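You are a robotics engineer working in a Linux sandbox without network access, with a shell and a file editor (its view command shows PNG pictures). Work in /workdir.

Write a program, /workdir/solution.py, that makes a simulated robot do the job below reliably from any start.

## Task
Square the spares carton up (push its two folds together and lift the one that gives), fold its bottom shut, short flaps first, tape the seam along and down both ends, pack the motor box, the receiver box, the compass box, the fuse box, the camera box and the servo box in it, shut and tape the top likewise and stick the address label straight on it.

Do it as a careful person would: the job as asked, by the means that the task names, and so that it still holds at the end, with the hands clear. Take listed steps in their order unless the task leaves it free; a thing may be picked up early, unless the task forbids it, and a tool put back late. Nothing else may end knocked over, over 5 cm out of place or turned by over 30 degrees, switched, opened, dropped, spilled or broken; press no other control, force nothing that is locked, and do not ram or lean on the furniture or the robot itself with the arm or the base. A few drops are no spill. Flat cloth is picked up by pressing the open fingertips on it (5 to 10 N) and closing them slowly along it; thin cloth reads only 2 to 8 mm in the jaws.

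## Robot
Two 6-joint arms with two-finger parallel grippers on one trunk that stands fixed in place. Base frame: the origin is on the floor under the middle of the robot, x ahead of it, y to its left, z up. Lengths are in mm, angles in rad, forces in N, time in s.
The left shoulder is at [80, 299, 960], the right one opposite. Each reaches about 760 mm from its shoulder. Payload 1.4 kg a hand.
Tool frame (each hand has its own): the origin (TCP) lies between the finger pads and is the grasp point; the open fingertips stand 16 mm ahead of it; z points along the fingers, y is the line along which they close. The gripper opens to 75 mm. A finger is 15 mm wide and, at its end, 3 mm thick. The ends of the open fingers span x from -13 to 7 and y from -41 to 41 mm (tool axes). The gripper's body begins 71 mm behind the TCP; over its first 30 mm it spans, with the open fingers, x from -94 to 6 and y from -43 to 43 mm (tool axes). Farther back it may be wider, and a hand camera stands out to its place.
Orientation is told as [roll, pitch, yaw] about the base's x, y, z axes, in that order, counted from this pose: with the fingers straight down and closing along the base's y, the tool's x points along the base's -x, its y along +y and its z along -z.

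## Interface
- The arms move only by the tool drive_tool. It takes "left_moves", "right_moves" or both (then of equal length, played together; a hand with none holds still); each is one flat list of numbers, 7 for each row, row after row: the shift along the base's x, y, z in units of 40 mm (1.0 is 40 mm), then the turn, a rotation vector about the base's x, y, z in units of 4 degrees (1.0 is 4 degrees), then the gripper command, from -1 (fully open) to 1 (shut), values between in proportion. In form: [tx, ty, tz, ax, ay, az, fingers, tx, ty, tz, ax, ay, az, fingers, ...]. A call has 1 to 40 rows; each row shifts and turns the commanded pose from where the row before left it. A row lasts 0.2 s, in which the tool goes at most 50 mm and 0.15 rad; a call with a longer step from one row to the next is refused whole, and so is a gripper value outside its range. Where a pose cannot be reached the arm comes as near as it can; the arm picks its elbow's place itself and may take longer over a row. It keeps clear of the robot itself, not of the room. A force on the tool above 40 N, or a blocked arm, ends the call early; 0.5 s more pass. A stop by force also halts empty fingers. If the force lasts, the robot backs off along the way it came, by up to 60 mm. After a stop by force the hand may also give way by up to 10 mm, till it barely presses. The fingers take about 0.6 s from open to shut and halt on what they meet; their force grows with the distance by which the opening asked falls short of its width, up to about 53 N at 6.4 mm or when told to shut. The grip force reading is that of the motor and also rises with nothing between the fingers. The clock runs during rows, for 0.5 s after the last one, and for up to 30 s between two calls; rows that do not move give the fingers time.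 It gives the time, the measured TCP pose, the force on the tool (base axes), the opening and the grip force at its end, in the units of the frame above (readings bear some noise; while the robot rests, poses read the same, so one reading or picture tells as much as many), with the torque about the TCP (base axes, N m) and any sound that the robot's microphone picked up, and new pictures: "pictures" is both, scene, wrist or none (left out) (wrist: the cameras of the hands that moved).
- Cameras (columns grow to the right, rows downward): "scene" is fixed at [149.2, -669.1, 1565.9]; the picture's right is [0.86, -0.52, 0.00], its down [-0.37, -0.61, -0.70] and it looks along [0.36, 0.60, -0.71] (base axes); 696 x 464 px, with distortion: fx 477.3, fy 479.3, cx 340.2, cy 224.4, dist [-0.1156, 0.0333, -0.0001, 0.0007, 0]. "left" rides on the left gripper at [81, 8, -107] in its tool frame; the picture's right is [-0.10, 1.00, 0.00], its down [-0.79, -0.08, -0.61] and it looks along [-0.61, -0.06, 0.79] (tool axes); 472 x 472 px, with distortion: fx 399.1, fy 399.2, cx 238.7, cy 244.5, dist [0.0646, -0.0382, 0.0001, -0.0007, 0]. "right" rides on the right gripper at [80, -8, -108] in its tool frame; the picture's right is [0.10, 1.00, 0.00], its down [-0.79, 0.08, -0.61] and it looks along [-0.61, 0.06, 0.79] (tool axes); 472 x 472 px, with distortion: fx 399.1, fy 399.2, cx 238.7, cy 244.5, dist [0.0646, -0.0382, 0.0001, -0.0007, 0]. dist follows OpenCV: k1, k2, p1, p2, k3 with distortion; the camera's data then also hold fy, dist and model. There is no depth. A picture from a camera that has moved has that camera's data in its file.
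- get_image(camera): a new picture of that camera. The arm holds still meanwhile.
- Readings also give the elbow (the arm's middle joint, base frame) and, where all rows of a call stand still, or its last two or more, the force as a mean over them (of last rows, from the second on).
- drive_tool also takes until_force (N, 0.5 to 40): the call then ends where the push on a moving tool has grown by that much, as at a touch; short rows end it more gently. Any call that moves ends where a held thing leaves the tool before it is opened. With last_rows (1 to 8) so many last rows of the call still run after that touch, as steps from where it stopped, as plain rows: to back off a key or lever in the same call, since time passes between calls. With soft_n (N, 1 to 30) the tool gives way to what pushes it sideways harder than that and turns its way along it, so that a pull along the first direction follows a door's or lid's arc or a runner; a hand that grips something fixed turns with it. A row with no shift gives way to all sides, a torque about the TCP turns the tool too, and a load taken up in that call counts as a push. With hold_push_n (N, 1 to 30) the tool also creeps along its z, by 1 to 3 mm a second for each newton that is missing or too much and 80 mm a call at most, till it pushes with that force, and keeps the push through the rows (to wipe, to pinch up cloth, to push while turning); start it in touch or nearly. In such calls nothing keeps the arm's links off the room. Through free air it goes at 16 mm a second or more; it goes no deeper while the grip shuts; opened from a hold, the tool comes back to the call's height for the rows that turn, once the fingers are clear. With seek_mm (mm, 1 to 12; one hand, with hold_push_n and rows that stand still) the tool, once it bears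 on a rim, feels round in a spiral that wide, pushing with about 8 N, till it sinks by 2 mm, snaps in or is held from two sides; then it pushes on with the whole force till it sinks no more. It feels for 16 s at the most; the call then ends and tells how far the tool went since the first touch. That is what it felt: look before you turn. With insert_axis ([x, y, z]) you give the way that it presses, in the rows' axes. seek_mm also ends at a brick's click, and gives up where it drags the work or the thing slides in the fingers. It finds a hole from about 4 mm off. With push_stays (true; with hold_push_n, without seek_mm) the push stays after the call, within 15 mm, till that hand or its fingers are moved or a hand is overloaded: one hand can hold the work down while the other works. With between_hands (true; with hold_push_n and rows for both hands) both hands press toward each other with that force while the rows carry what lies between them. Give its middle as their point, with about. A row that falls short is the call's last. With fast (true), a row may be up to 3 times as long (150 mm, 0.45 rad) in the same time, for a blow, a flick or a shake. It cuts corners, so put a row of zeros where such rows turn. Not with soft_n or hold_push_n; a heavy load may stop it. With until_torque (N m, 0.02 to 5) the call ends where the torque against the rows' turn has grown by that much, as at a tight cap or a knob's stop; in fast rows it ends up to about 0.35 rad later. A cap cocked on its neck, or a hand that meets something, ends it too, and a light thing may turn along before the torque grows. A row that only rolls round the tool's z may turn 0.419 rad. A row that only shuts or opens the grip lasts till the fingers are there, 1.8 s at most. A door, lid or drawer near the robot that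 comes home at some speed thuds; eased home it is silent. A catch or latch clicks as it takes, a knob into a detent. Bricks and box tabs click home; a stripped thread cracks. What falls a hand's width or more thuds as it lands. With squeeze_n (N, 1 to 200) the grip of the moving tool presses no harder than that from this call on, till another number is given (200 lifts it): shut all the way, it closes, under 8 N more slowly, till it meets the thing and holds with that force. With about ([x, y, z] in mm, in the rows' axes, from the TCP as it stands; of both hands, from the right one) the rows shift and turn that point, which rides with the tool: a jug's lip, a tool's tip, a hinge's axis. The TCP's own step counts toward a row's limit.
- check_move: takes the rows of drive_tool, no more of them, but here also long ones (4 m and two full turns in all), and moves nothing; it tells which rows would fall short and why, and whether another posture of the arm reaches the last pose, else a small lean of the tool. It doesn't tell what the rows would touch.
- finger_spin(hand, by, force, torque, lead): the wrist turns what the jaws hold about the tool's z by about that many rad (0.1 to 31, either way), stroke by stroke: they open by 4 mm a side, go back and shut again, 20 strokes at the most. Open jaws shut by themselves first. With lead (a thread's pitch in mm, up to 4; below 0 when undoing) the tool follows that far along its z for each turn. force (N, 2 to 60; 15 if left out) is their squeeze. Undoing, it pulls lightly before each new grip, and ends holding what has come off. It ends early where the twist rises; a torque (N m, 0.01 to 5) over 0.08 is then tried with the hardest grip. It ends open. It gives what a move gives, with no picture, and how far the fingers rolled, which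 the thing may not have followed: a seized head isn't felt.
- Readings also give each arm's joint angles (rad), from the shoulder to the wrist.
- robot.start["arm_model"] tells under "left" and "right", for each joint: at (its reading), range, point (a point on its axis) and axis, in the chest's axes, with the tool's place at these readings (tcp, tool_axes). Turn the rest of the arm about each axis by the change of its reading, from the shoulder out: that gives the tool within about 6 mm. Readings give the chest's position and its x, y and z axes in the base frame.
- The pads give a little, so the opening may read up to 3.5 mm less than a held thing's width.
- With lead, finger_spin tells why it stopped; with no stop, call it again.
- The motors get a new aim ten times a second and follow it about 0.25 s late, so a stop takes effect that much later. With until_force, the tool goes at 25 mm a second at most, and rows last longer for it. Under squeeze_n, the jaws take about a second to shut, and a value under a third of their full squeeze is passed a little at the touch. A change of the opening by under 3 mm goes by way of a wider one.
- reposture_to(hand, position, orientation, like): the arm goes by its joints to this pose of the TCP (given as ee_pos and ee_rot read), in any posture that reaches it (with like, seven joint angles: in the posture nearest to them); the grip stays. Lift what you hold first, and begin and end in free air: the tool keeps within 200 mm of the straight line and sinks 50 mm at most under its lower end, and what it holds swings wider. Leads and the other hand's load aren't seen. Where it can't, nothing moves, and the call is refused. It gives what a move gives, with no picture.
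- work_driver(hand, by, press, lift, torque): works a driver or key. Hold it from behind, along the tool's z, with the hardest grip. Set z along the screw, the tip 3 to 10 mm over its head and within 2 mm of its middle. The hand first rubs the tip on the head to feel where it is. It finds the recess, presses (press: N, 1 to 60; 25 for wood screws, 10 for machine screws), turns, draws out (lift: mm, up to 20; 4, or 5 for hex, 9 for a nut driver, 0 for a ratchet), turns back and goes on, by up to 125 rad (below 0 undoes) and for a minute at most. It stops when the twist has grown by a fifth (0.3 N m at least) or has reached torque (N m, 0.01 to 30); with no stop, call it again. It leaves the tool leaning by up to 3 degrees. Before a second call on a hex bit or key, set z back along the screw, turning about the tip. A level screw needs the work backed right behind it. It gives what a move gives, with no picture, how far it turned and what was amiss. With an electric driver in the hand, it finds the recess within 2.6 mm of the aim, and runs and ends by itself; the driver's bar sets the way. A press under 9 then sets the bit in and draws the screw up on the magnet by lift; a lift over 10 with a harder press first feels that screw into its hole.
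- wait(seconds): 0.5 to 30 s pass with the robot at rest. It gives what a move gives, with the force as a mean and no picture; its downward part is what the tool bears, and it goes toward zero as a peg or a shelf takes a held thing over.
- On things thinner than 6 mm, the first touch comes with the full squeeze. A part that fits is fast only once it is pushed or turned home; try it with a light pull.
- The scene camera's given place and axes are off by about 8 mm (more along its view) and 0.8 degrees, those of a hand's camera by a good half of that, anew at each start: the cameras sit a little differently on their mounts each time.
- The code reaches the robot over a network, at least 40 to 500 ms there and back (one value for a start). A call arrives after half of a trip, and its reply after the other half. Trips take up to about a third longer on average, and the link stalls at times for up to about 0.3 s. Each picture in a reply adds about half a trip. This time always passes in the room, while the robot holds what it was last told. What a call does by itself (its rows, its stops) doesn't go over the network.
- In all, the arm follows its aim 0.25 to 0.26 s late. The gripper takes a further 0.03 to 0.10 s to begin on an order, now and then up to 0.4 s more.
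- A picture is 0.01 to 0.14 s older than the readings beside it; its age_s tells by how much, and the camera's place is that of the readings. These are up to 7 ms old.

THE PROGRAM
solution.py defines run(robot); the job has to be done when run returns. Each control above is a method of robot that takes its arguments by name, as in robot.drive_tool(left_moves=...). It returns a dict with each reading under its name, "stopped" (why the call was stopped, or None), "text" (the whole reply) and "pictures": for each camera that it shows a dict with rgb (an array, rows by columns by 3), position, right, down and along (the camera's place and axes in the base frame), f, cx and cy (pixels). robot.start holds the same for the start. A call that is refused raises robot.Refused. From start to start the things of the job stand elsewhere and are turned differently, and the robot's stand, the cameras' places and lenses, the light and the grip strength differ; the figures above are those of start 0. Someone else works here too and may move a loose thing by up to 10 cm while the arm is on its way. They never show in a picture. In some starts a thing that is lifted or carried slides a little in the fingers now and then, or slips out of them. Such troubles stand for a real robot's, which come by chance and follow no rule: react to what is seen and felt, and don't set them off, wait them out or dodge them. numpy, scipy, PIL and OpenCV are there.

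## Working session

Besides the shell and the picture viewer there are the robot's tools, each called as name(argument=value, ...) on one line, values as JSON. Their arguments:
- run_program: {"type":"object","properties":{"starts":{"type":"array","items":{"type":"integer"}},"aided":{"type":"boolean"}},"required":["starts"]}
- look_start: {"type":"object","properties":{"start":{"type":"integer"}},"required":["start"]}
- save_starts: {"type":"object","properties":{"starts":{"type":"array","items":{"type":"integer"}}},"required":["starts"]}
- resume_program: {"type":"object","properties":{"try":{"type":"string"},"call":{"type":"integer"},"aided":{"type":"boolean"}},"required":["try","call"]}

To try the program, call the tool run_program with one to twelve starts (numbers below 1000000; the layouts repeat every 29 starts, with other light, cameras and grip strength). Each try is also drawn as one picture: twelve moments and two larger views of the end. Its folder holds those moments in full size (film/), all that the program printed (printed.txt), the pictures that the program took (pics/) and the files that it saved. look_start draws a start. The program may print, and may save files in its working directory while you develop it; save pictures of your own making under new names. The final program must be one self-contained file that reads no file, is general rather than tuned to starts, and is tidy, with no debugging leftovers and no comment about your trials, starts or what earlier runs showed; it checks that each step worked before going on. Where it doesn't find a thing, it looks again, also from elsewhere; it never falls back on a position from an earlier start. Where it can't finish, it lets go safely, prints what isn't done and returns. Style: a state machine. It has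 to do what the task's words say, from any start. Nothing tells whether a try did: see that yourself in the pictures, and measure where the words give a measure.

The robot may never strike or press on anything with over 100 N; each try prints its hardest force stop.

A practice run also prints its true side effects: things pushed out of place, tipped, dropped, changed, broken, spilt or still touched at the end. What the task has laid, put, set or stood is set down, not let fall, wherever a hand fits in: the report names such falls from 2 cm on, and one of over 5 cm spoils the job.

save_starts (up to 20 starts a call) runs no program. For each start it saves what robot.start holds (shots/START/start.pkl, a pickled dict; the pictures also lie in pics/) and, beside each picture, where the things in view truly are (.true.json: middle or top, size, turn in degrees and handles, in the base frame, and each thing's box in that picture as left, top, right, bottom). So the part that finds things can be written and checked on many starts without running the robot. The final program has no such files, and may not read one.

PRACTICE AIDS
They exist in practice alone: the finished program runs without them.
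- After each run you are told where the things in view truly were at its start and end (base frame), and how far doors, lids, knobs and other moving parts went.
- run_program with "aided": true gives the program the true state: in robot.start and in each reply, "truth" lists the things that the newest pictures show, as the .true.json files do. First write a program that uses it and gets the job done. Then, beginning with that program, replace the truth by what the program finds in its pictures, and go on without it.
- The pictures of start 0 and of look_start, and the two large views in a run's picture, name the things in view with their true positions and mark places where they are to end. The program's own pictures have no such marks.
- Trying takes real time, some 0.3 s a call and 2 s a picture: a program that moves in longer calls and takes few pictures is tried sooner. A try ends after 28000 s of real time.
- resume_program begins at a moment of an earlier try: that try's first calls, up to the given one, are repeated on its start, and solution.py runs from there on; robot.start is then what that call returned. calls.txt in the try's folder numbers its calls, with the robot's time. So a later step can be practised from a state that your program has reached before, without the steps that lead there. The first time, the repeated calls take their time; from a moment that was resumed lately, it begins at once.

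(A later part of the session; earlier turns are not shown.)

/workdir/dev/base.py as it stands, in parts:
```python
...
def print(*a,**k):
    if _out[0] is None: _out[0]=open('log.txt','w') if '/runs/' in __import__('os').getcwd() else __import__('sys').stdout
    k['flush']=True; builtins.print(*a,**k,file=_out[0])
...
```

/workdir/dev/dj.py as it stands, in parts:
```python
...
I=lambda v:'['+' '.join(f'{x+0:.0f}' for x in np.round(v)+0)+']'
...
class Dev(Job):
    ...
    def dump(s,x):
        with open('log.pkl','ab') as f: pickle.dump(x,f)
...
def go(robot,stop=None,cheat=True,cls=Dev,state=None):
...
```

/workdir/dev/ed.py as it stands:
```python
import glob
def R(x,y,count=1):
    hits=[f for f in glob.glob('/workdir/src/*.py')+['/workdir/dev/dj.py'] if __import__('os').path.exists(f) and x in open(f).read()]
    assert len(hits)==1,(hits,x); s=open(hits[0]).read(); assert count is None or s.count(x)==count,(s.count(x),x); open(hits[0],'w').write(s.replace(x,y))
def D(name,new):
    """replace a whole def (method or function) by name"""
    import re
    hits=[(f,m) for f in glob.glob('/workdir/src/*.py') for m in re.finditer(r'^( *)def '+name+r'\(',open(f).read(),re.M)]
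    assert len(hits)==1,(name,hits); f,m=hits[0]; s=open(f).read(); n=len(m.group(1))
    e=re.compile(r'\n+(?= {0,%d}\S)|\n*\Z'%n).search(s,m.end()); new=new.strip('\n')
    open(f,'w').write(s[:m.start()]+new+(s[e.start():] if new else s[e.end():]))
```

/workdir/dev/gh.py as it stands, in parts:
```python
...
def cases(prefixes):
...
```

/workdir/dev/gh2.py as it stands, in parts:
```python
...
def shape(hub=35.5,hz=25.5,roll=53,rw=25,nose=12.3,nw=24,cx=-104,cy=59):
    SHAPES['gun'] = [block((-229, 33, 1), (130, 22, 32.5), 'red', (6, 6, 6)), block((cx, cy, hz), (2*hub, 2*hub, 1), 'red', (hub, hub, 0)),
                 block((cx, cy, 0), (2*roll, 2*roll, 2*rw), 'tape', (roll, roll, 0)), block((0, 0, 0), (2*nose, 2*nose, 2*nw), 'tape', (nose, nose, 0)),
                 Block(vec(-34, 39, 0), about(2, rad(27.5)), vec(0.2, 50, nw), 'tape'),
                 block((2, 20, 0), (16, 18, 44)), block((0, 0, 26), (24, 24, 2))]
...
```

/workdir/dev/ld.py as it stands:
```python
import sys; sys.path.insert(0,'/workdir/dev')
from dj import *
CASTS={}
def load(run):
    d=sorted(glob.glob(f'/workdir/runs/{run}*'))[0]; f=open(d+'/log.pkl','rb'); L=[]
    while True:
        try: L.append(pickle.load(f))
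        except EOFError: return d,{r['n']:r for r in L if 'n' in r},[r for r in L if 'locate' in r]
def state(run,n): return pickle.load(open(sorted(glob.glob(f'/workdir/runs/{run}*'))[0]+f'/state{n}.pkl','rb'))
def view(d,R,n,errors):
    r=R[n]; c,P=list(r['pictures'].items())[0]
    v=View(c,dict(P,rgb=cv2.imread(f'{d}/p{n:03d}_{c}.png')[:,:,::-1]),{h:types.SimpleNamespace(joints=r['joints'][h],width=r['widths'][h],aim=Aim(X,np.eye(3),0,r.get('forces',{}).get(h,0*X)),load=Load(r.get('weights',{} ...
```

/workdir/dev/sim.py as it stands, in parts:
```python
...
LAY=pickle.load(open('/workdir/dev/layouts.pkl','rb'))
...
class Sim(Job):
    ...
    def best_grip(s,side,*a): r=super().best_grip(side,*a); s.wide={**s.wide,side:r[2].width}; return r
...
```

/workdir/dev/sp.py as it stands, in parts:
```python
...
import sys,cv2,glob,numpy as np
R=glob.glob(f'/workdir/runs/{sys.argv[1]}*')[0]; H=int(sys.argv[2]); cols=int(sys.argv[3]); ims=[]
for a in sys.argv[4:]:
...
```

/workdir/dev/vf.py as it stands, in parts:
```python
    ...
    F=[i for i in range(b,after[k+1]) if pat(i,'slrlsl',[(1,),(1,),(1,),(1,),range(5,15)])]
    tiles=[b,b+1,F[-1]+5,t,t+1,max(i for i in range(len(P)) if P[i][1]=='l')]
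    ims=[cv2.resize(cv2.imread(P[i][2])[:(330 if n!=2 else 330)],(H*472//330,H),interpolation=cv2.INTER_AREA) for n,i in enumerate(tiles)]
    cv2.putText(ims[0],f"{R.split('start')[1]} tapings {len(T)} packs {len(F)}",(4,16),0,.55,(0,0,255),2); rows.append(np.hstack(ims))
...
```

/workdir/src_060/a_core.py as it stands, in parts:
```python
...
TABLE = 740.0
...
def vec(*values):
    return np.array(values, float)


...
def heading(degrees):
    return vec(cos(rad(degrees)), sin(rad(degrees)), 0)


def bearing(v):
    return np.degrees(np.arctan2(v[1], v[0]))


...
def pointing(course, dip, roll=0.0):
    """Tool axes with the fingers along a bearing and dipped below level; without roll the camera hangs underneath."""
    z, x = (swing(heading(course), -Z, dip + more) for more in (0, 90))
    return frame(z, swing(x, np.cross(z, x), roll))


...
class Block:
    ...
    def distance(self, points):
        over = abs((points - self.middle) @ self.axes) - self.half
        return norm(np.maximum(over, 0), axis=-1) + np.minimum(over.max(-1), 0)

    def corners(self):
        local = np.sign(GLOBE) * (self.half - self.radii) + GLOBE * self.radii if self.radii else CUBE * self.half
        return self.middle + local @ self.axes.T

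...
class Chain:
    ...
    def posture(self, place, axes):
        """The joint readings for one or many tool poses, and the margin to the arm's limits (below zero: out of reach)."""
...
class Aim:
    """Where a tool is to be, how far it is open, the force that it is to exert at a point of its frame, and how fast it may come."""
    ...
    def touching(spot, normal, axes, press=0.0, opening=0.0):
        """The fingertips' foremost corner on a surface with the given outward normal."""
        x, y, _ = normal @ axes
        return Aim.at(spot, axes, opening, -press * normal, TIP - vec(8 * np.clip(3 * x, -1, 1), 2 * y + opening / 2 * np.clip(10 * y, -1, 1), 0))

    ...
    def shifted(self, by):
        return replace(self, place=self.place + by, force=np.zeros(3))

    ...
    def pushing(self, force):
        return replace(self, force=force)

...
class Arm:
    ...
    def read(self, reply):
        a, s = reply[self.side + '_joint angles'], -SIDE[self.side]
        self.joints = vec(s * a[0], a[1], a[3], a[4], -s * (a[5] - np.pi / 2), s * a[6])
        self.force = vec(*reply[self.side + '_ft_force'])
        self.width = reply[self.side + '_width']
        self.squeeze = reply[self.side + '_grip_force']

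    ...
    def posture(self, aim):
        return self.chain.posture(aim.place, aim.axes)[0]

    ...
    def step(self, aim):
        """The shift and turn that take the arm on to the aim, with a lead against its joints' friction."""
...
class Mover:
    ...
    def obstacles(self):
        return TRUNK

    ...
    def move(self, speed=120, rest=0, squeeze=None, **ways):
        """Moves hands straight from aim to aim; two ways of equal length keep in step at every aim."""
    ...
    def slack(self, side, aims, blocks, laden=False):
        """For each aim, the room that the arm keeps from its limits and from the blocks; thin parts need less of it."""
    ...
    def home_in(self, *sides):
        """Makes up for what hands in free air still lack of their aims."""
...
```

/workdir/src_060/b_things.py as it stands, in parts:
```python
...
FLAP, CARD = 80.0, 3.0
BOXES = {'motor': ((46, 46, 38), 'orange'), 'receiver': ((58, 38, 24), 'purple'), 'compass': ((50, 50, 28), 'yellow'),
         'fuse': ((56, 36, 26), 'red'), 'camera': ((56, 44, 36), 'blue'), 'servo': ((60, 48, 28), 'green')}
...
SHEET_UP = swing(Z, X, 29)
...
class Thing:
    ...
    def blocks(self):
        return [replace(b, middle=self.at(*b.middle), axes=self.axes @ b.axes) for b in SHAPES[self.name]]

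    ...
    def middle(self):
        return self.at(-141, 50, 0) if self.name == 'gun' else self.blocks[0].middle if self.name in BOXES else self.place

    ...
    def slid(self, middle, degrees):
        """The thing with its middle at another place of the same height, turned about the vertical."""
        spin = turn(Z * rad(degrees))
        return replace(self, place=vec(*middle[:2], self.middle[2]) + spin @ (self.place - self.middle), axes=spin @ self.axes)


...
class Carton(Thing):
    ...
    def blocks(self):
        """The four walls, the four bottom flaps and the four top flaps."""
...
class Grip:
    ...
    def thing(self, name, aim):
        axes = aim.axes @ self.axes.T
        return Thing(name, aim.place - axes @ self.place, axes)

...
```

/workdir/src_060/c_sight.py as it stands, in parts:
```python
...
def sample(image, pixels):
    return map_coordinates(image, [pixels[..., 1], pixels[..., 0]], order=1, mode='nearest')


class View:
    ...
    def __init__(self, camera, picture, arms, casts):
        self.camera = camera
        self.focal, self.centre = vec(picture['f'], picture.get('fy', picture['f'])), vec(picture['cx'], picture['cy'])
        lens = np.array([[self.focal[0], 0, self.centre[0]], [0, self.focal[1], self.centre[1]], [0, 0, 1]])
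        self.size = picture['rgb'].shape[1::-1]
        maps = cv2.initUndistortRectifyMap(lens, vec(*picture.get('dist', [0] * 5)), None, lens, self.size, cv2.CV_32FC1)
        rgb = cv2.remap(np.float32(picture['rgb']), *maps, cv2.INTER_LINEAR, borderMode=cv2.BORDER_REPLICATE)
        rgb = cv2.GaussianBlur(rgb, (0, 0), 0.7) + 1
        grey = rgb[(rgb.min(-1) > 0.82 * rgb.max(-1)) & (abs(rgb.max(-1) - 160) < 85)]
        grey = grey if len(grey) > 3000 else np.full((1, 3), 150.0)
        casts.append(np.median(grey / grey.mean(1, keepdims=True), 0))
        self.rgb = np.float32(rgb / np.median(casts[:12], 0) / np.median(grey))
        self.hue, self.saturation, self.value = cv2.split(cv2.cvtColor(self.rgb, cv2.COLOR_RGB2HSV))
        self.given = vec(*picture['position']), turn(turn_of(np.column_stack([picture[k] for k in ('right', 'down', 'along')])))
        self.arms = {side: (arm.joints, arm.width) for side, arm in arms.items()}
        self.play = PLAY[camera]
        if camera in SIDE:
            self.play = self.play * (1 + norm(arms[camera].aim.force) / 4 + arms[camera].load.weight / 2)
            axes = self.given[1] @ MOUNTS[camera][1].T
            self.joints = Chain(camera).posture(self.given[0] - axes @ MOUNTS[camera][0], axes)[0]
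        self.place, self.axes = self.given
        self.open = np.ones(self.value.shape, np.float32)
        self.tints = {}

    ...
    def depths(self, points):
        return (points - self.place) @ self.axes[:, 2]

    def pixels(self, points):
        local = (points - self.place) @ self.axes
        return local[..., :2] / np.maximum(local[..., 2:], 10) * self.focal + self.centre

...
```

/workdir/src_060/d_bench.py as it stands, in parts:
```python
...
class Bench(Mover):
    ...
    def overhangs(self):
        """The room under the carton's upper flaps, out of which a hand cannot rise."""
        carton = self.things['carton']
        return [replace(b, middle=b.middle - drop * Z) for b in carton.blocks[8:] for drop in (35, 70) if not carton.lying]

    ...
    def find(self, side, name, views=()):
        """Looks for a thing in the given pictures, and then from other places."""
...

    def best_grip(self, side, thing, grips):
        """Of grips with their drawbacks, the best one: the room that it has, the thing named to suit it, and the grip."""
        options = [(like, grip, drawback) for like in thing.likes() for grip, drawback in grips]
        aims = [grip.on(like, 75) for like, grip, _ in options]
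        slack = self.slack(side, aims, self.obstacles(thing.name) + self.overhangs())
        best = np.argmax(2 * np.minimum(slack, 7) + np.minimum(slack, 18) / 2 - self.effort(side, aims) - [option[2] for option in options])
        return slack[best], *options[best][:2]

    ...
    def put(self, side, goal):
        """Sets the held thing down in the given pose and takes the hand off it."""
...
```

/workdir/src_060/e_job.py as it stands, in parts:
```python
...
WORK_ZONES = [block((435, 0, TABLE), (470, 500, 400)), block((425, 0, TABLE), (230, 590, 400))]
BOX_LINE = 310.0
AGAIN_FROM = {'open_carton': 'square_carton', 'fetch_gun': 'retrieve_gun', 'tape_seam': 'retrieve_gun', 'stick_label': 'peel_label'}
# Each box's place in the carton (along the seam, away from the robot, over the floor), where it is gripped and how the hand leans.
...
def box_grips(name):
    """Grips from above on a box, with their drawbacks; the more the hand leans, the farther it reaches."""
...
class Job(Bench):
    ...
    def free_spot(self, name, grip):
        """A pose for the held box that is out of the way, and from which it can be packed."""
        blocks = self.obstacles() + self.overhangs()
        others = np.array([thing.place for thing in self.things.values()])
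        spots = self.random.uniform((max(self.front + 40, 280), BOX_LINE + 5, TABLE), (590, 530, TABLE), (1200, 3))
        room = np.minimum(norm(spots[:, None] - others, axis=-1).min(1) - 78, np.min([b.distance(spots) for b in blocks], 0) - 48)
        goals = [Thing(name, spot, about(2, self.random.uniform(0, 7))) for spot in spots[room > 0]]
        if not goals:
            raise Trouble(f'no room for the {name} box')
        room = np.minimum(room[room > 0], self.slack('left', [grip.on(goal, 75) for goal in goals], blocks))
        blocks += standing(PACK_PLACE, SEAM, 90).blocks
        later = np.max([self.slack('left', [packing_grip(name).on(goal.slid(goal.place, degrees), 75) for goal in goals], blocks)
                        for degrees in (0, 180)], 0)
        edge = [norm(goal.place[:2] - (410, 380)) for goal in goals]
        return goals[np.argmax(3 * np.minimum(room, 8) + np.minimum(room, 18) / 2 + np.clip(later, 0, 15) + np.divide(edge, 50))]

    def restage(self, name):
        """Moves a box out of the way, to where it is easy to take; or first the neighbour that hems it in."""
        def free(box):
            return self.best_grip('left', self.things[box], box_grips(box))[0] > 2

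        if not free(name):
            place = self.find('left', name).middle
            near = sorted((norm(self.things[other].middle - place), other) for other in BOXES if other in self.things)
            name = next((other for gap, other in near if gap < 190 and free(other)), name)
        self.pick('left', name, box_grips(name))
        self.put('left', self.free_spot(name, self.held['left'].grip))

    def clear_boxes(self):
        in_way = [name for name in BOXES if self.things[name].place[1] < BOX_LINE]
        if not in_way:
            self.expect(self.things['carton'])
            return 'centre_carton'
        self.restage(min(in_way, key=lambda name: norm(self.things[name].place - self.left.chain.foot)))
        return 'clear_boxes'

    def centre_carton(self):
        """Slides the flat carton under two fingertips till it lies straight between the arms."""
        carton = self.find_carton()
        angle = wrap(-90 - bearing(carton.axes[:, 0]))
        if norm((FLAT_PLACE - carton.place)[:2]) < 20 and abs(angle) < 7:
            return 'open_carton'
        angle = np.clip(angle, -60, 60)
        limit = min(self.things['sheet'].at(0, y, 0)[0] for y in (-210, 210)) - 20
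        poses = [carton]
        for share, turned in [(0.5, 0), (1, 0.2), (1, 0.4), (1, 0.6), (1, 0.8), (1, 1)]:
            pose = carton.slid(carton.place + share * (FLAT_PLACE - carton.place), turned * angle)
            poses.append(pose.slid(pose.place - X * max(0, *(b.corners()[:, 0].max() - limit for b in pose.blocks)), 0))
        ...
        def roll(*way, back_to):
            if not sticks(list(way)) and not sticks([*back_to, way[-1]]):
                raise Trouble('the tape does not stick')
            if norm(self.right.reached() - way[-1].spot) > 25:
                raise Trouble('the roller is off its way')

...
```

View /workdir/v/a.png

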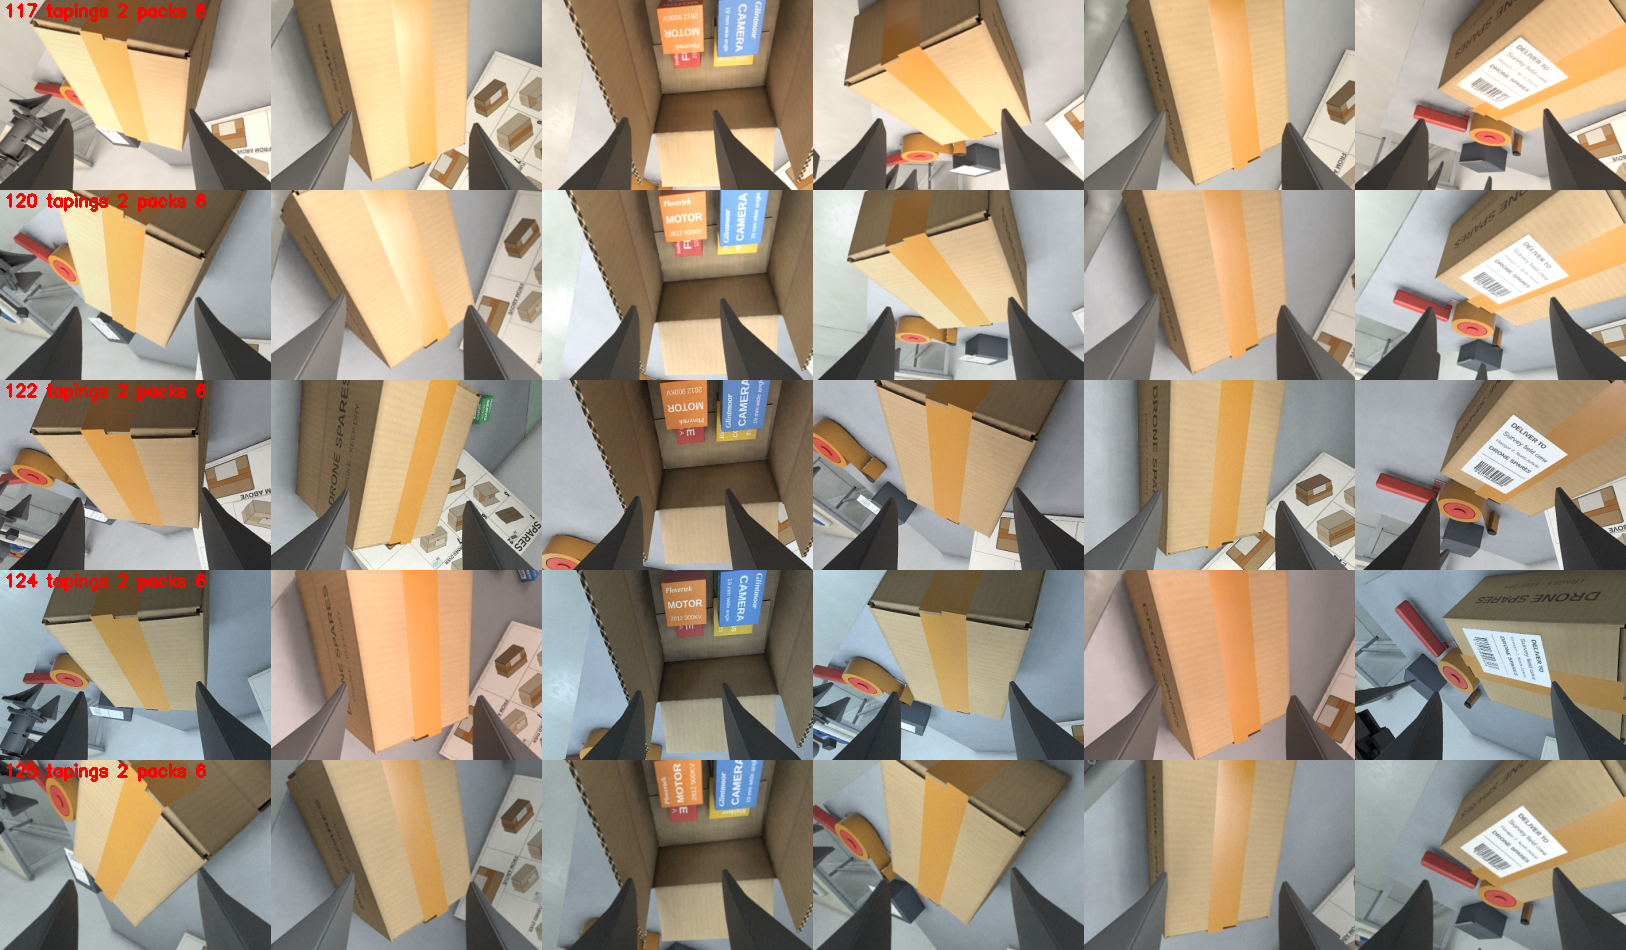

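```bash
cd /workdir && python3 - <<'E'
s=open('dev/vf.py').read()
s=s.replace("tiles=[b,b+1,F[-1]+5,t,t+1,","tiles=[b,b-1,F[-1]+5,t,t-1,")
s=s.replace("cv2.imread(P[i][2])[:(330 if n!=2 else 330)]","(cv2.imread(P[i][2])[:330] if P[i][1]!='s' else cv2.imread(P[i][2])[115:275,275:504])")
open('dev/vf.py','w').write(s)
E
H=190 python3 dev/vf.py 060_start{127,131,132,144} && echo ok; ls v/*.png | head -40 | tr '\n' ' '; grep -n "SHEET_PROBES =" -A4 src/b_things.py; grep -n "'sheet'\]" -A2 src/b_things.py
```

```text
ok
v/a.png v/b.png v/m0.png v/m1.png v/m2.png 19:SHEET_PROBES = {tint: np.array([left * Y + up * SHEET_UP for left, up in spots]) for tint, spots in {
20-    'ink': [(143, 222), (43, 230), (-55, 230), (-153, 230), (146, 138), (48, 140), (-50, 132), (125, 45), (80, 45), (-70, 62), (-125, 62)],
21-    'paper': [(97, 228), (-8, 228), (-102, 228), (60, 187), (-120, 140), (-170, 140), (175, 50), (25, 50), (-20, 50), (-175, 50), (60, 95)]}.items()}
22-SHAPES['unknown'] = [block((500, 0, 30), (1000, 1800, 100)), block((770, 0, 160), (400, 660, 400))]
23-BALLS = {name: [(*corner * (vec(*size) / 2 - 9) + size[2] / 2 * Z, 12) for corner in CUBE] for name, (size, _) in BOXES.items()}
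18:SHAPES['sheet'] = [Block(150 * SHEET_UP + 40 * np.cross(Y, SHEET_UP), frame(SHEET_UP, X), vec(48, 220, 160))]
19-SHEET_PROBES = {tint: np.array([left * Y + up * SHEET_UP for left, up in spots]) for tint, spots in {
20-    'ink': [(143, 222), (43, 230), (-55, 230), (-153, 230), (146, 138), (48, 140), (-50, 132), (125, 45), (80, 45), (-70, 62), (-125, 62)],
```

View /workdir/v/a.png

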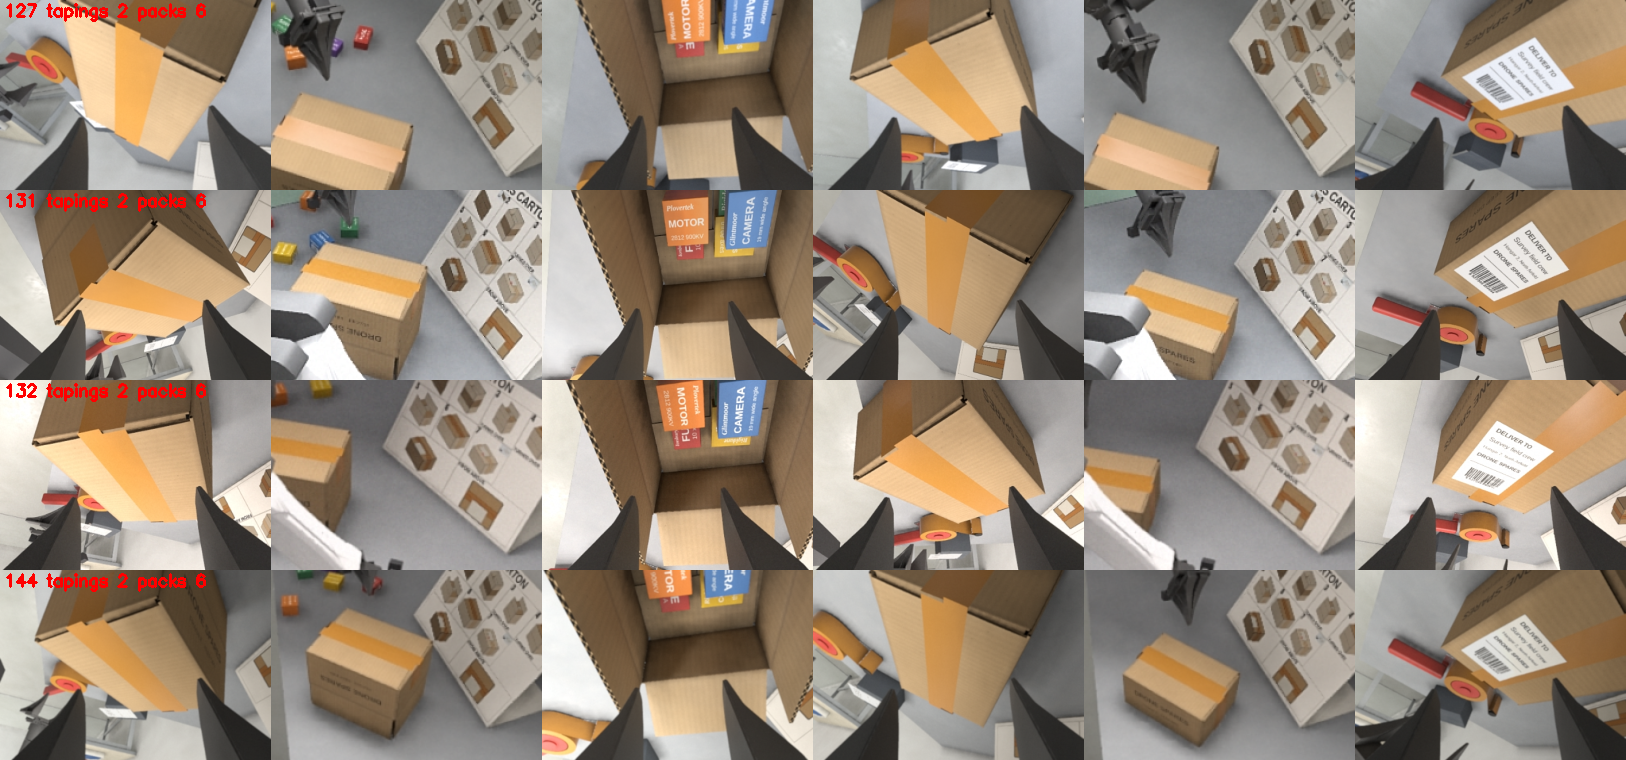

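```bash
cd /workdir && cat > dev/ve.py <<'E'
"""right end of the finished carton in the scene camera"""
import sys,cv2,glob,json,numpy as np
ims=[]
for R in sorted(glob.glob(f'/workdir/runs/{sys.argv[1]}*')):
    f=sorted(glob.glob(R+'/film/*.png'))[-1]; im=cv2.imread(f); g=sorted(glob.glob(R+'/pics/*scene*.json')); c=json.load(open(g[0])); c=c.get('camera',c) if isinstance(c.get('camera'),dict) else c
    p=(np.array([435,-10,800])-c['position'])@np.array([c['right'],c['down'],c['along']]).T; k=im.shape[1]/696; u,v=(p[:2]/p[2]*c['f']+(c['cx'],c['cy']))*k
    t=cv2.resize(cv2.getRectSubPix(im,(int(170*k),)*2,(u,v)),(320,320),interpolation=cv2.INTER_CUBIC); t=np.uint8(255*(t/255)**.7); cv2.putText(t,R.split('start')[1],(4,16),0,.55,(0,0,255),2); ims.append(t)
ims+=[0*t]*(-len(ims)%5)
cv2.imwrite('/workdir/v/a.png',np.vstack([np.hstack(ims[i:i+5]) for i in range(0,len(ims),5)]))
E
python3 dev/ve.py 060 && echo ok; python3 - <<'E'
import sys; sys.path.insert(0,'/workdir/dev')
from ld import *
best=[]
for run in ('059_start109','059_start94','059_start101'):
    d,R,_=load(run); st=state(run,31); sh=st['things']['sheet']
    U,V=np.meshgrid(np.linspace(215,-215,860),np.linspace(305,-5,620)); P=sh.place+(U[...,None]*Y+V[...,None]*SHEET_UP)@sh.axes.T
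    for n in R:
        if 0<n<32 and R[n]['pictures']:
            v=view(d,R,n,st['sight'].errors); px=v.pixels(P[::20,::20]); ok=sample(v.open,px).mean()
            best.append((ok**3*cv2.contourArea(cv2.convexHull(np.float32(px.reshape(-1,2)))) if v.depths(P[::20,::20]).min()>50 else 0,run,n,cv2.remap(v.rgb,np.float32(v.pixels(P)),None,cv2.INTER_CUBIC)))
best.sort(key=lambda b:-b[0]); print([b[:3] for b in best[:2]]); cv2.imwrite('/workdir/v/b.png',np.clip(best[0][3][...,::-1]*170,0,255).astype(np.uint8))
E
```

```text
ok
[(np.float32(20323.322), '059_start101', 21), (np.float32(18916.303), '059_start94', 5)]
```

View /workdir/v/a.png

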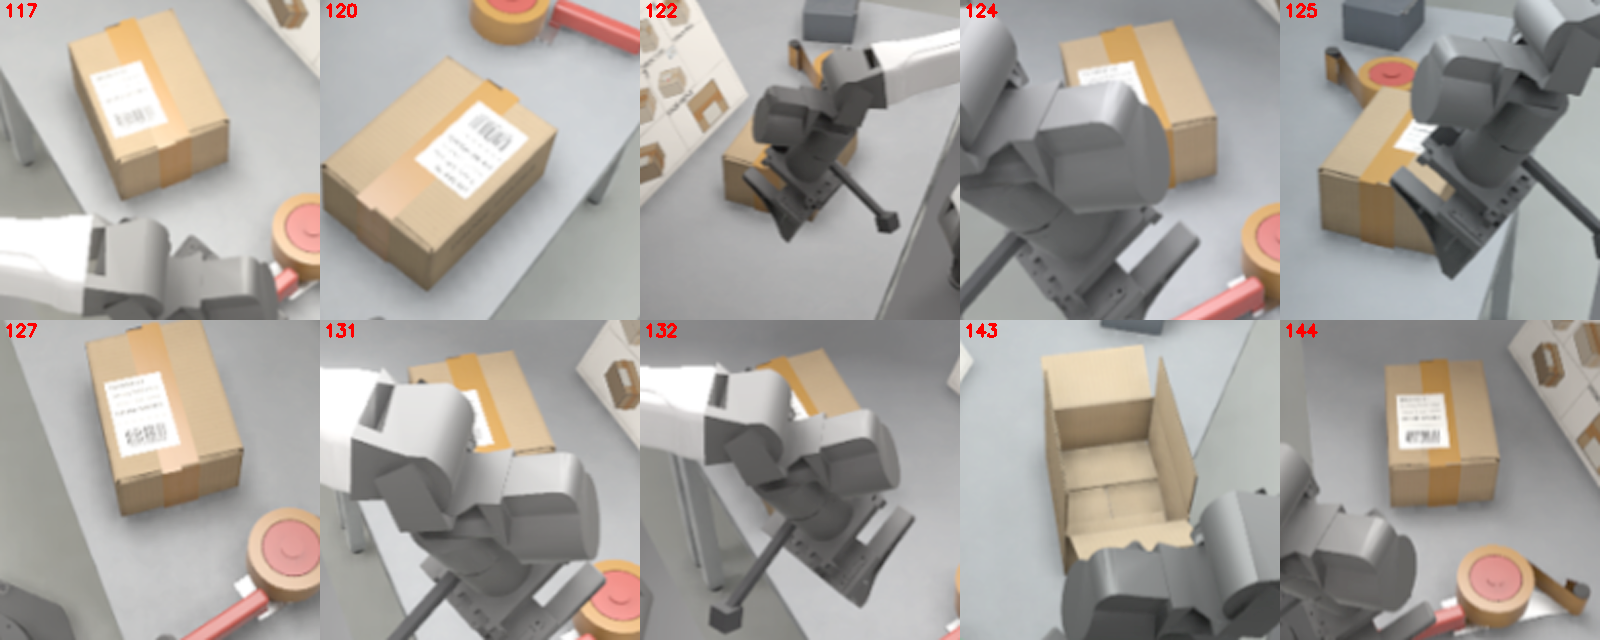

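View /workdir/v/b.png

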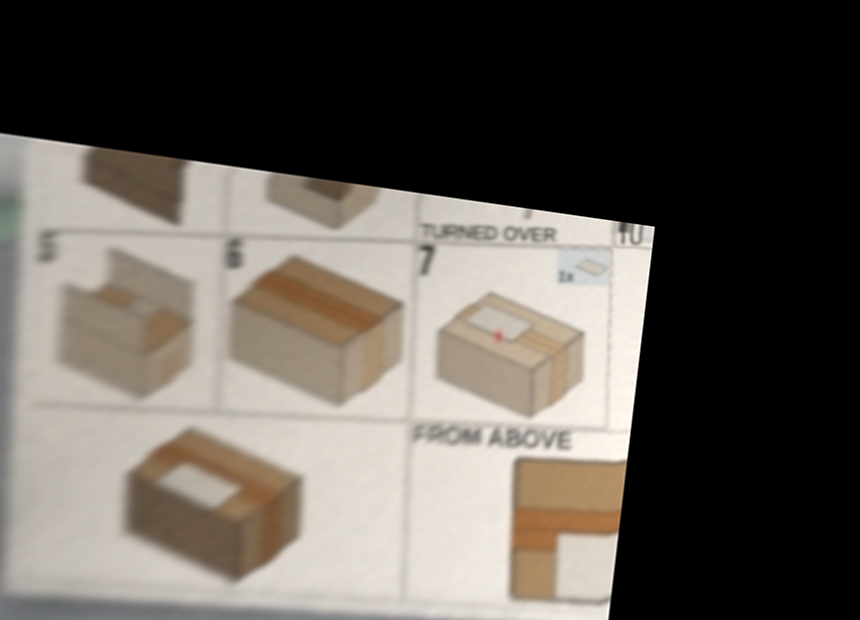

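View /workdir/runs/060_start120/film.png

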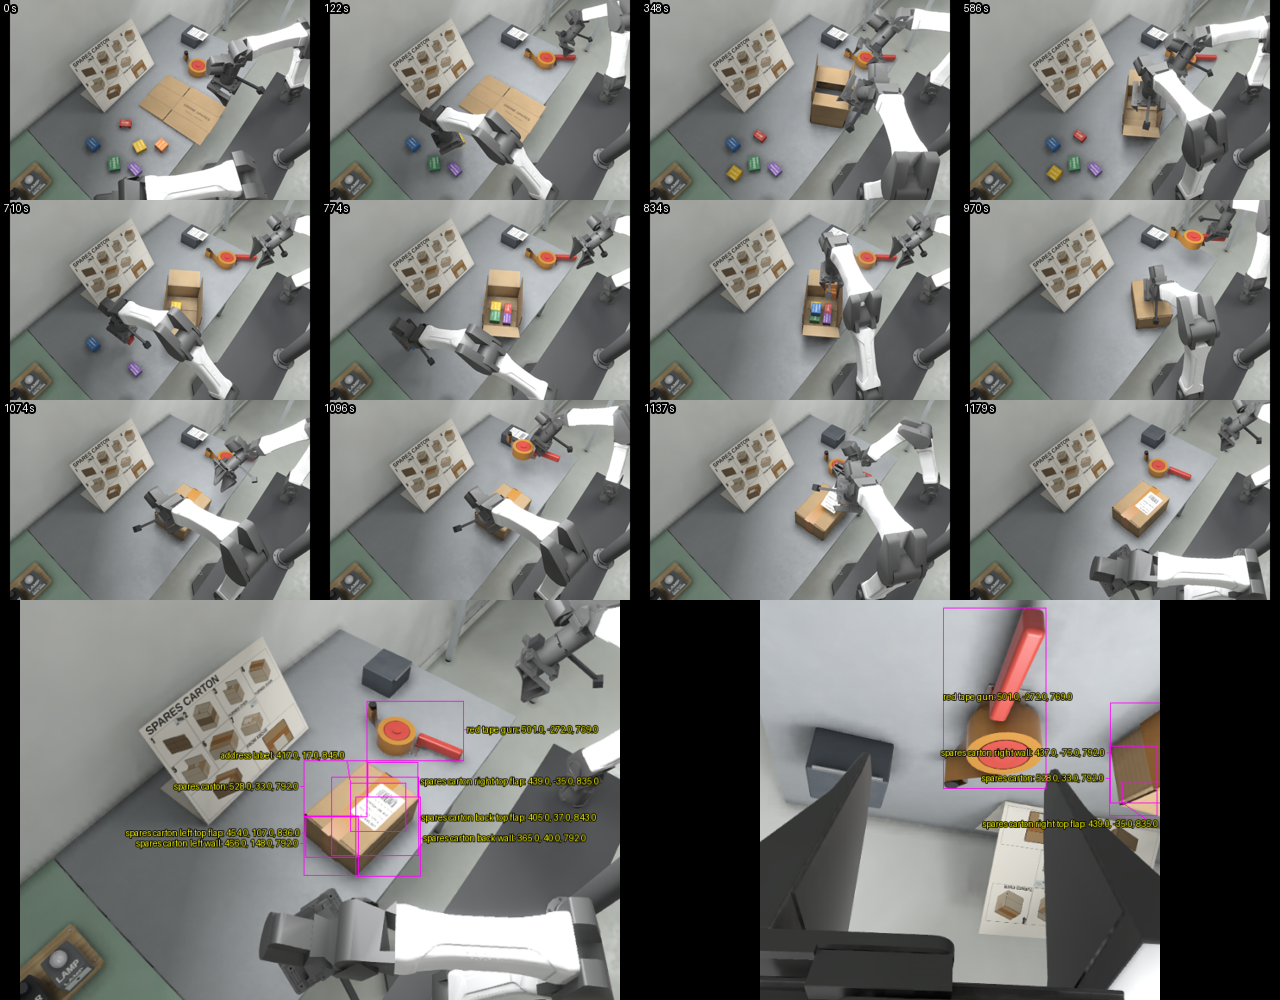

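```bash
cd /workdir && cat > /tmp/mc.py <<'E'
import sys; sys.path.insert(0,'/workdir/dev')
from sim import *
class S2(Sim):
    def travel(s,**g):
        for h,a in g.items(): arm=s.arms[h]; arm.step(a); arm.joints=arm.posture(a)
    def pick(s,side,name,grips):
        if name in BOXES: s.cases.append((s.state,name,dict(s.things),s.front))
        super().pick(side,name,grips)
def one(n):
    j=S2(n); j.cases=[]; j.random=np.random.default_rng(n); j.run(); g=np.random.default_rng(n); out=[]
    for state,name,things,front in j.cases:
        for k in range(12):
            t=things[name]; t=t.slid(t.middle+g.uniform(55,100)*heading(g.uniform(0,360)),0); j.things={**things,name:t}
            P=t.blocks[0].corners(); P=np.r_[P,(P+np.roll(P,2,0))/2,(P+np.roll(P,4,0))/2,[t.middle]]
            gaps={k:min(b.distance(P).min() for b in o.blocks) for k,o in things.items() if k!=name}
            if min(gaps.values())<8 or P[:,0].min()<front or P[:,1].max()>630: continue
            ok=j.best_grip('left',t,box_grips(name))[0]>1; why='ok'
            if not ok:
                j.things={k:o for k,o in j.things.items() if k not in BOXES or k==name}
                if j.best_grip('left',t,box_grips(name))[0]>1: why='neigh'
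                elif norm((t.middle-j.left.chain.foot)[:2])>680: why='far'
                else: why='carton' if gaps['carton']<gaps['sheet'] else 'sheet'
            out.append((n,state,why,name,{**things,name:t} if why!='ok' else None,front,gaps['carton'],gaps['sheet']))
    return out
if __name__=='__main__':
    with Pool(2) as p: O=sum(p.map(one,range(29)),[])
    pickle.dump(O,open('/tmp/mc.pkl','wb')); print(len(O),Counter(o[1:3] for o in O))
    for o in [o for o in O if o[2] in('carton','sheet')][::3]: print(o[:4],I(o[4][o[3]].middle),round(o[6]),round(o[7]))
E
time python3 /tmp/mc.py
```

```text
2046 Counter({('pack', 'ok'): 1730, ('clear_boxes', 'ok'): 280, ('pack', 'far'): 18, ('pack', 'neigh'): 9, ('clear_boxes', 'neigh'): 4, ('pack', 'carton'): 3, ('clear_boxes', 'far'): 2})
(3, 'pack', 'carton', 'compass') [232 430 754] 250 468
real	4m20.179s
user	7m42.904s
sys	0m2.610s
```

```bash
cd /workdir && python3 - <<'E'
import sys; sys.path.insert(0,'dev')
from ed import *
R("BOX_LINE = 310.0\n","BOX_LINE, BOX_PLACE = 310.0, vec(410, 380, TABLE)\n")
R("norm(goal.place[:2] - (410, 380))","norm(goal.place - BOX_PLACE)")
D('restage','''
    def restage(self, name):
        """Moves a box out of the way, to where it is easy to take; or first the neighbour that hems it in."""
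        def free(box, *but):
            return self.best_grip('left', self.things[box], box_grips(box), *but)[0] > 2

        if not free(name):
            place = self.find('left', name).middle
            if not free(name, *BOXES):
                return self.drag(name)
            near = sorted((norm(self.things[other].middle - place), other) for other in BOXES if other in self.things)
            name = next((other for gap, other in near if gap < 190 and free(other)), name)
        self.pick('left', name, box_grips(name))
        self.put('left', self.free_spot(name, self.held['left'].grip))

    def drag(self, name):
        """Draws a box that cannot be gripped where it lies toward the open, with the fingertips on its top."""
        box, blocks = self.things[name], self.obstacles(name)
        top = vec(*box.middle[:2], 2 * box.middle[2] - TABLE)
        course = bearing(top - self.left.chain.foot)
        spots = [top - short * heading(course) for short in range(0, 36, 3)]
        aims = [Aim.touching(spot, Z, pointing(course, dip, roll)) for spot, dip, roll in product(spots, range(60, 15, -3), (0, -95, 95))
                if box.blocks[0].distance(spot - 9 * Z) < -3]
        aim = aims[np.argmax(np.minimum(self.slack('left', aims, blocks), 2))]
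        way = max((75 * heading(bearing(BOX_PLACE - top) + aside) for aside in (0, 25, -25, 50, -50)),
                  key=lambda way: min(45, *(b.distance(box.middle + way) for b in blocks)))
        self.travel(left=aim.shifted(35 * Z + way / 8))
        self.home_in('left')
        self.things[name] = box.slid(box.middle + way / 2, 0)
        self.move(speed=40, left=[aim.shifted(12 * Z), aim, aim.pushing(-3 * Z), aim.shifted(way).pushing(-3 * Z), aim.shifted(way), aim.shifted(way + 50 * Z)])
''')
R("def best_grip(self, side, thing, grips):","def best_grip(self, side, thing, grips, *but):")
R("self.obstacles(thing.name) + self.overhangs())","self.obstacles(thing.name, *but) + self.overhangs())")
E
cat > solution.py <<'E'
import sys; sys.path.insert(0,'/workdir/dev')
from dj import *
class T(Dev):
    limit=4; mute=()
    def park_gun(s): return 'far'
    def far(s):
        s.restage('compass')
        if s.things['compass'].place[0]>620 and s.visits['far','bottom']<6: return 'far'
        return 'others'
    def others(s):
        for k in ('motor','receiver'):
            s.find('left',k); s.drag(k); s.find('left',k)
def run(robot): go(robot,cheat=False,cls=T)
E
```

```text
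(no output)
```

run_program(starts=[143], aided=true)

```text
start 143: the program ran to its end; ended at 175 s after 91 calls; force stops 0; side effects: none; picture: runs/061_start143/film.png
truly, at the start (base frame, mm): spares carton middle [467.0, 146.0, 742.0], turned -67.0 degrees; motor box middle [657.0, 297.0, 759.0], turned 73.0 degrees; spares carton inside top [426.0, 128.0, 823.0], turned -67.0 degrees; receiver box middle [471.0, 574.0, 752.0], turned -64.0 degrees; compass box middle [740.0, 381.0, 754.0], turned 3.0 degrees; fuse box middle [434.0, 389.0, 753.0], turned -83.0 degrees; camera box middle [568.0, 532.0, 758.0], turned -78.0 degrees; servo box middle [537.0, 355.0, 754.0], turned -1.0 degrees; address label middle [524.0, -401.0, 815.0], turned -78.0 degrees; spares carton front bottom flap middle [383.0, 110.0, 742.0], turned to 0.0 degrees (shut 90.0, open 0.0); spares carton back bottom flap middle [447.0, -37.0, 751.0], turned to 0.0 degrees (shut 90.0, open 0.0); spares carton left bottom flap middle [375.0, 139.0, 748.0], turned to 0.0 degrees (shut 90.0, open 0.0); spares carton right bottom flap middle [462.0, -63.0, 745.0], turned to -0.0 degrees (shut 90.0, open 0.0); spares carton back wall middle [530.0, -1.0, 751.0], turned to 178.0 degrees (shut 90.0, open 0.0); spares carton left wall middle [455.0, 174.0, 748.0], turned to 2.0 degrees (shut 90.0, open 0.0); spares carton left top flap middle [535.0, 208.0, 748.0], turned to 0.0 degrees (shut 90.0, open 0.0)
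truly, at the end (base frame, mm): motor box middle [636.0, 358.0, 759.0], turned 74.0 degrees; spares carton inside top [426.0, 128.0, 823.0], turned -67.0 degrees; receiver box middle [481.0, 528.0, 752.0], turned -64.0 degrees; compass box middle [386.0, 524.0, 754.0], turned 87.0 degrees; fuse box middle [434.0, 389.0, 753.0], turned -83.0 degrees; camera box middle [568.0, 532.0, 758.0], turned -78.0 degrees; address label middle [524.0, -401.0, 815.0], turned -78.0 degrees; spares carton left top flap middle [535.0, 208.0, 748.0], turned to 0.0 degrees (shut 90.0, open 0.0); spares carton left wall middle [455.0, 174.0, 748.0], turned to 2.0 degrees (shut 90.0, open 0.0); spares carton front top flap middle [551.0, 182.0, 742.0], turned to 0.0 degrees (shut 90.0, open 0.0); label feeder middle [550.0, -395.0, 777.0], turned -78.0 degrees; spares carton left bottom flap middle [375.0, 139.0, 748.0], turned to 0.0 degrees (shut 90.0, open 0.0); spares carton front bottom flap middle [383.0, 110.0, 742.0], turned to 0.0 degrees (shut 90.0, open 0.0); red tape gun middle [552.0, -221.0, 769.0], turned 10.0 degrees; purple plug middle [652.0, 830.0, 746.0], turned -90.0 degrees
truly, parts that move: spares carton front bottom flap turns from 90 (shut) to 0 (open) degrees: 0 at the start, 0 to 0 on the way, 0 at the end; spares carton back bottom flap turns from 90 (shut) to 0 (open) degrees: 0 at the start, 0 to 0 on the way, 0 at the end; spares carton left bottom flap turns from 90 (shut) to 0 (open) degrees: 0 at the start, 0 to 0 on the way, 0 at the end; spares carton right bottom flap turns from 90 (shut) to 0 (open) degrees: -0 at the start, -0 to -0 on the way, -0 at the end; spares carton back wall turns from 90 (shut) to 0 (open) degrees: 178 at the start,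 178 to 178 on the way, 178 at the end; spares carton left wall turns from 90 (shut) to 0 (open) degrees: 2 at the start, 2 to 2 on the way, 2 at the end; spares carton left top flap turns from 90 (shut) to 0 (open) degrees: 0 at the start, 0 to 0 on the way, 0 at the end; spares carton front top flap turns from 90 (shut) to 0 (open) degrees: 0 at the start, 0 to 0 on the way, 0 at the end
far: no room to grip the compass
```

```bash
cd /workdir && cp solution_060.py solution.py && dev/lq 061 31 91 | cut -c1-110 | grep -v " R\["
```

```text
--- 061_start143
== park_gun #31 t=65
== far #32 t=66
 see34 NONE compass[796 464 754] y14 sup0.31/49
 see36 compass[801 465 754] y13 d[4 1 0]-1 sup0.98/48
!! TROUBLE no room to grip the compass
 #43 L[599 348 930] e[-1 1 -2] F[0 0 -1] w75 th=2 
 #44 L[599 347 934] e[-1 0 1] F[1 1 0] w75 th=2 
== far #47 t=88
 see49 compass[801 465 754] y103 d[5 0 0]-1 sup0.94/48
 #53 L[790 463 797] e[-2 1 -6] F[1 0 0] th=2 
 #54 L[790 463 796] e[-2 1 -7] F[3 1 -1] th=2 
 #55 L[726 449 814] e[-2 0 -4] F[1 1 -1] th=2 
== far #56 t=111
 see58 compass[760 454 754] y-76 d[5 1 0]-0 sup1.00/42
 #59 L[760 453 741] e[0 -1 1] F[-2 0 0] w75 th=2 
 #60 L[759 453 738] e[-1 -1 -2] F[0 0 0] w49 th=2 
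 #61 L[745 450 796] e[1 0 0] F[2 0 0] w49 th=2 
 hold#63 compass [0 1 -2] [-1 0 0] d[5 2 4] sup1.00/50
 hold#66 compass [0 0 -2] [0 0 0] d[1 2 -1] sup1.00/58
 #67 L[384 529 740] e[-1 1 2] F[1 -1 2] w49 th=2 
 #68 L[385 529 740] e[0 1 2] F[-1 0 2] w49 th=2 
 #69 L[382 527 736] e[-3 -1 -2] F[-1 -1 0] w75 th=2 
 #70 L[384 511 794] e[0 0 -1] F[0 2 -1] w75 th=2 
== others #71 t=137
 see73 motor[658 300 759] y73 d[3 0 0]-0 sup0.98/50
 #77 L[630 369 825] e[0 0 -3] F[-1 0 0] th=2 
 see79 motor[639 359 759] y-16 d[4 -2 0]-0 sup1.00/48
 see82 receiver[470 580 752] y-64 d[1 3 0]-0 sup0.85/47
 #86 L[472 570 801] e[1 0 2] F[0 0 0] th=2 
 #87 L[471 571 800] e[0 0 1] F[0 -1 0] th=2 
 #88 L[482 508 811] e[1 2 -3] F[0 0 -1] th=2 
 see90 receiver[481 532 752] y-64 d[2 1 0]-0 sup0.94/50
== end #91 t=174
```

```bash
cd /workdir && python3 - <<'E'
import sys; sys.path.insert(0,'/workdir/dev')
from sim import *
for n in range(29):
    L=LAY[n]; f=lambda k:f"{L[k].place[0]:.0f},{L[k].place[1]:.0f},{bearing(L[k].axes[:,0]):.0f}"; B=np.array([L[k].place for k in BOXES]); st=pickle.load(open(f'/workdir/shots/{n}/start.pkl','rb'))
    print(n,'s',f('sheet'),'c',f('carton'),'g',f('gun'),'f',f('feeder'),'b',*[f'{B[:,k].min():.0f}..{B[:,k].max():.0f}' for k in (0,1)],'cam',I(st['pictures']['scene']['position']))
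E
```

```text
0 s 793,64,-8 c 478,43,-81 g 696,-303,11 f 529,-457,-31 b 473..708 99..471 cam [149 -669 1566]
1 s 720,-11,5 c 488,39,-102 g 650,-296,10 f 600,-447,-23 b 383..625 289..529 cam [85 -755 1970]
2 s 729,18,8 c 514,-5,-84 g 650,-296,10 f 625,-447,-3 b 395..673 247..374 cam [324 -757 1531]
3 s 667,-32,-4 c 362,18,-118 g 550,-296,10 f 446,-441,-29 b 305..567 213..502 cam [-76 1230 2079]
4 s 770,55,4 c 460,-3,-178 g 650,-296,10 f 676,-459,1 b 405..655 237..437 cam [280 676 1659]
5 s 793,167,-2 c 536,109,-69 g 650,-246,10 f 649,-413,17 b 357..688 295..595 cam [356 896 1541]
6 s 654,35,-6 c 372,6,-86 g 550,-296,10 f 503,-464,12 b 259..603 279..472 cam [250 746 1613]
7 s 597,108,2 c 322,57,-73 g 550,-246,10 f 477,-415,29 b 349..559 -8..552 cam [-78 1556 1769]
8 s 753,89,7 c 520,63,21 g 650,-296,10 f 557,-489,30 b 328..672 256..425 cam [234 578 1728]
9 s 792,112,2 c 497,51,-60 g 650,-246,10 f 591,-422,-7 b 352..702 268..487 cam [148 -700 1520]
10 s 698,-53,8 c 442,108,-99 g 602,-263,10 f 543,-393,2 b 294..631 140..516 cam [294 -497 1697]
11 s 758,83,3 c 488,75,-90 g 650,-246,10 f 573,-380,0 b 469..661 206..538 cam [93 650 1684]
12 s 795,123,-0 c 498,75,-102 g 711,-271,15 f 629,-458,-20 b 464..712 104..488 cam [351 766 1547]
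13 s 691,-43,2 c 388,-25,-90 g 550,-346,10 f 473,-480,0 b 283..575 35..418 cam [-171 1292 1834]
14 s 618,-29,0 c 374,3,-100 g 550,-296,10 f 432,-447,2 b 289..574 247..482 cam [60 -750 1462]
15 s 684,-53,2 c 409,6,-106 g 599,-337,10 f 512,-509,-2 b 283..589 234..486 cam [-137 -1474 1796]
16 s 736,-165,10 c 477,-76,-91 g 600,-396,10 f 483,-576,-3 b 367..697 205..429 cam [256 -780 1590]
17 s 647,100,-1 c 429,132,-67 g 550,-246,10 f 387,-388,4 b 267..595 263..532 cam [116 112 1852]
18 s 706,-102,8 c 464,-71,-79 g 645,-416,10 f 458,-548,-9 b 369..656 176..368 cam [280 -824 1537]
19 s 713,-123,6 c 422,17,-107 g 600,-346,10 f 581,-496,12 b 314..637 207..413 cam [178 -764 1586]
20 s 692,-16,5 c 471,171,-4 g 600,-246,10 f 424,-408,-23 b 315..607 381..561 cam [124 -495 1703]
21 s 646,23,11 c 443,-2,-109 g 545,-305,10 f 449,-460,13 b 298..605 252..529 cam [151 -752 1526]
22 s 630,29,-3 c 339,111,-79 g 550,-246,10 f 353,-424,8 b 241..613 135..496 cam [150 -212 1836]
23 s 705,-4,7 c 442,146,-82 g 650,-196,10 f 607,-361,-29 b 372..646 397..590 cam [68 215 1870]
24 s 718,-22,-6 c 509,66,-84 g 650,-246,10 f 590,-420,-9 b 407..709 321..548 cam [62 1177 1548]
25 s 736,94,6 c 418,-47,-91 g 600,-346,10 f 522,-516,1 b 316..593 198..458 cam [-20 -1503 1777]
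26 s 759,49,-1 c 502,-15,-84 g 698,-300,10 f 669,-464,3 b 391..744 250..455 cam [165 -574 1672]
27 s 758,59,7 c 499,73,-67 g 701,-237,11 f 524,-401,12 b 434..740 297..574 cam [252 -715 1461]
28 s 694,42,13 c 462,22,-110 g 606,-302,10 f 518,-475,37 b 292..549 296..531 cam [261 -754 1606]
```

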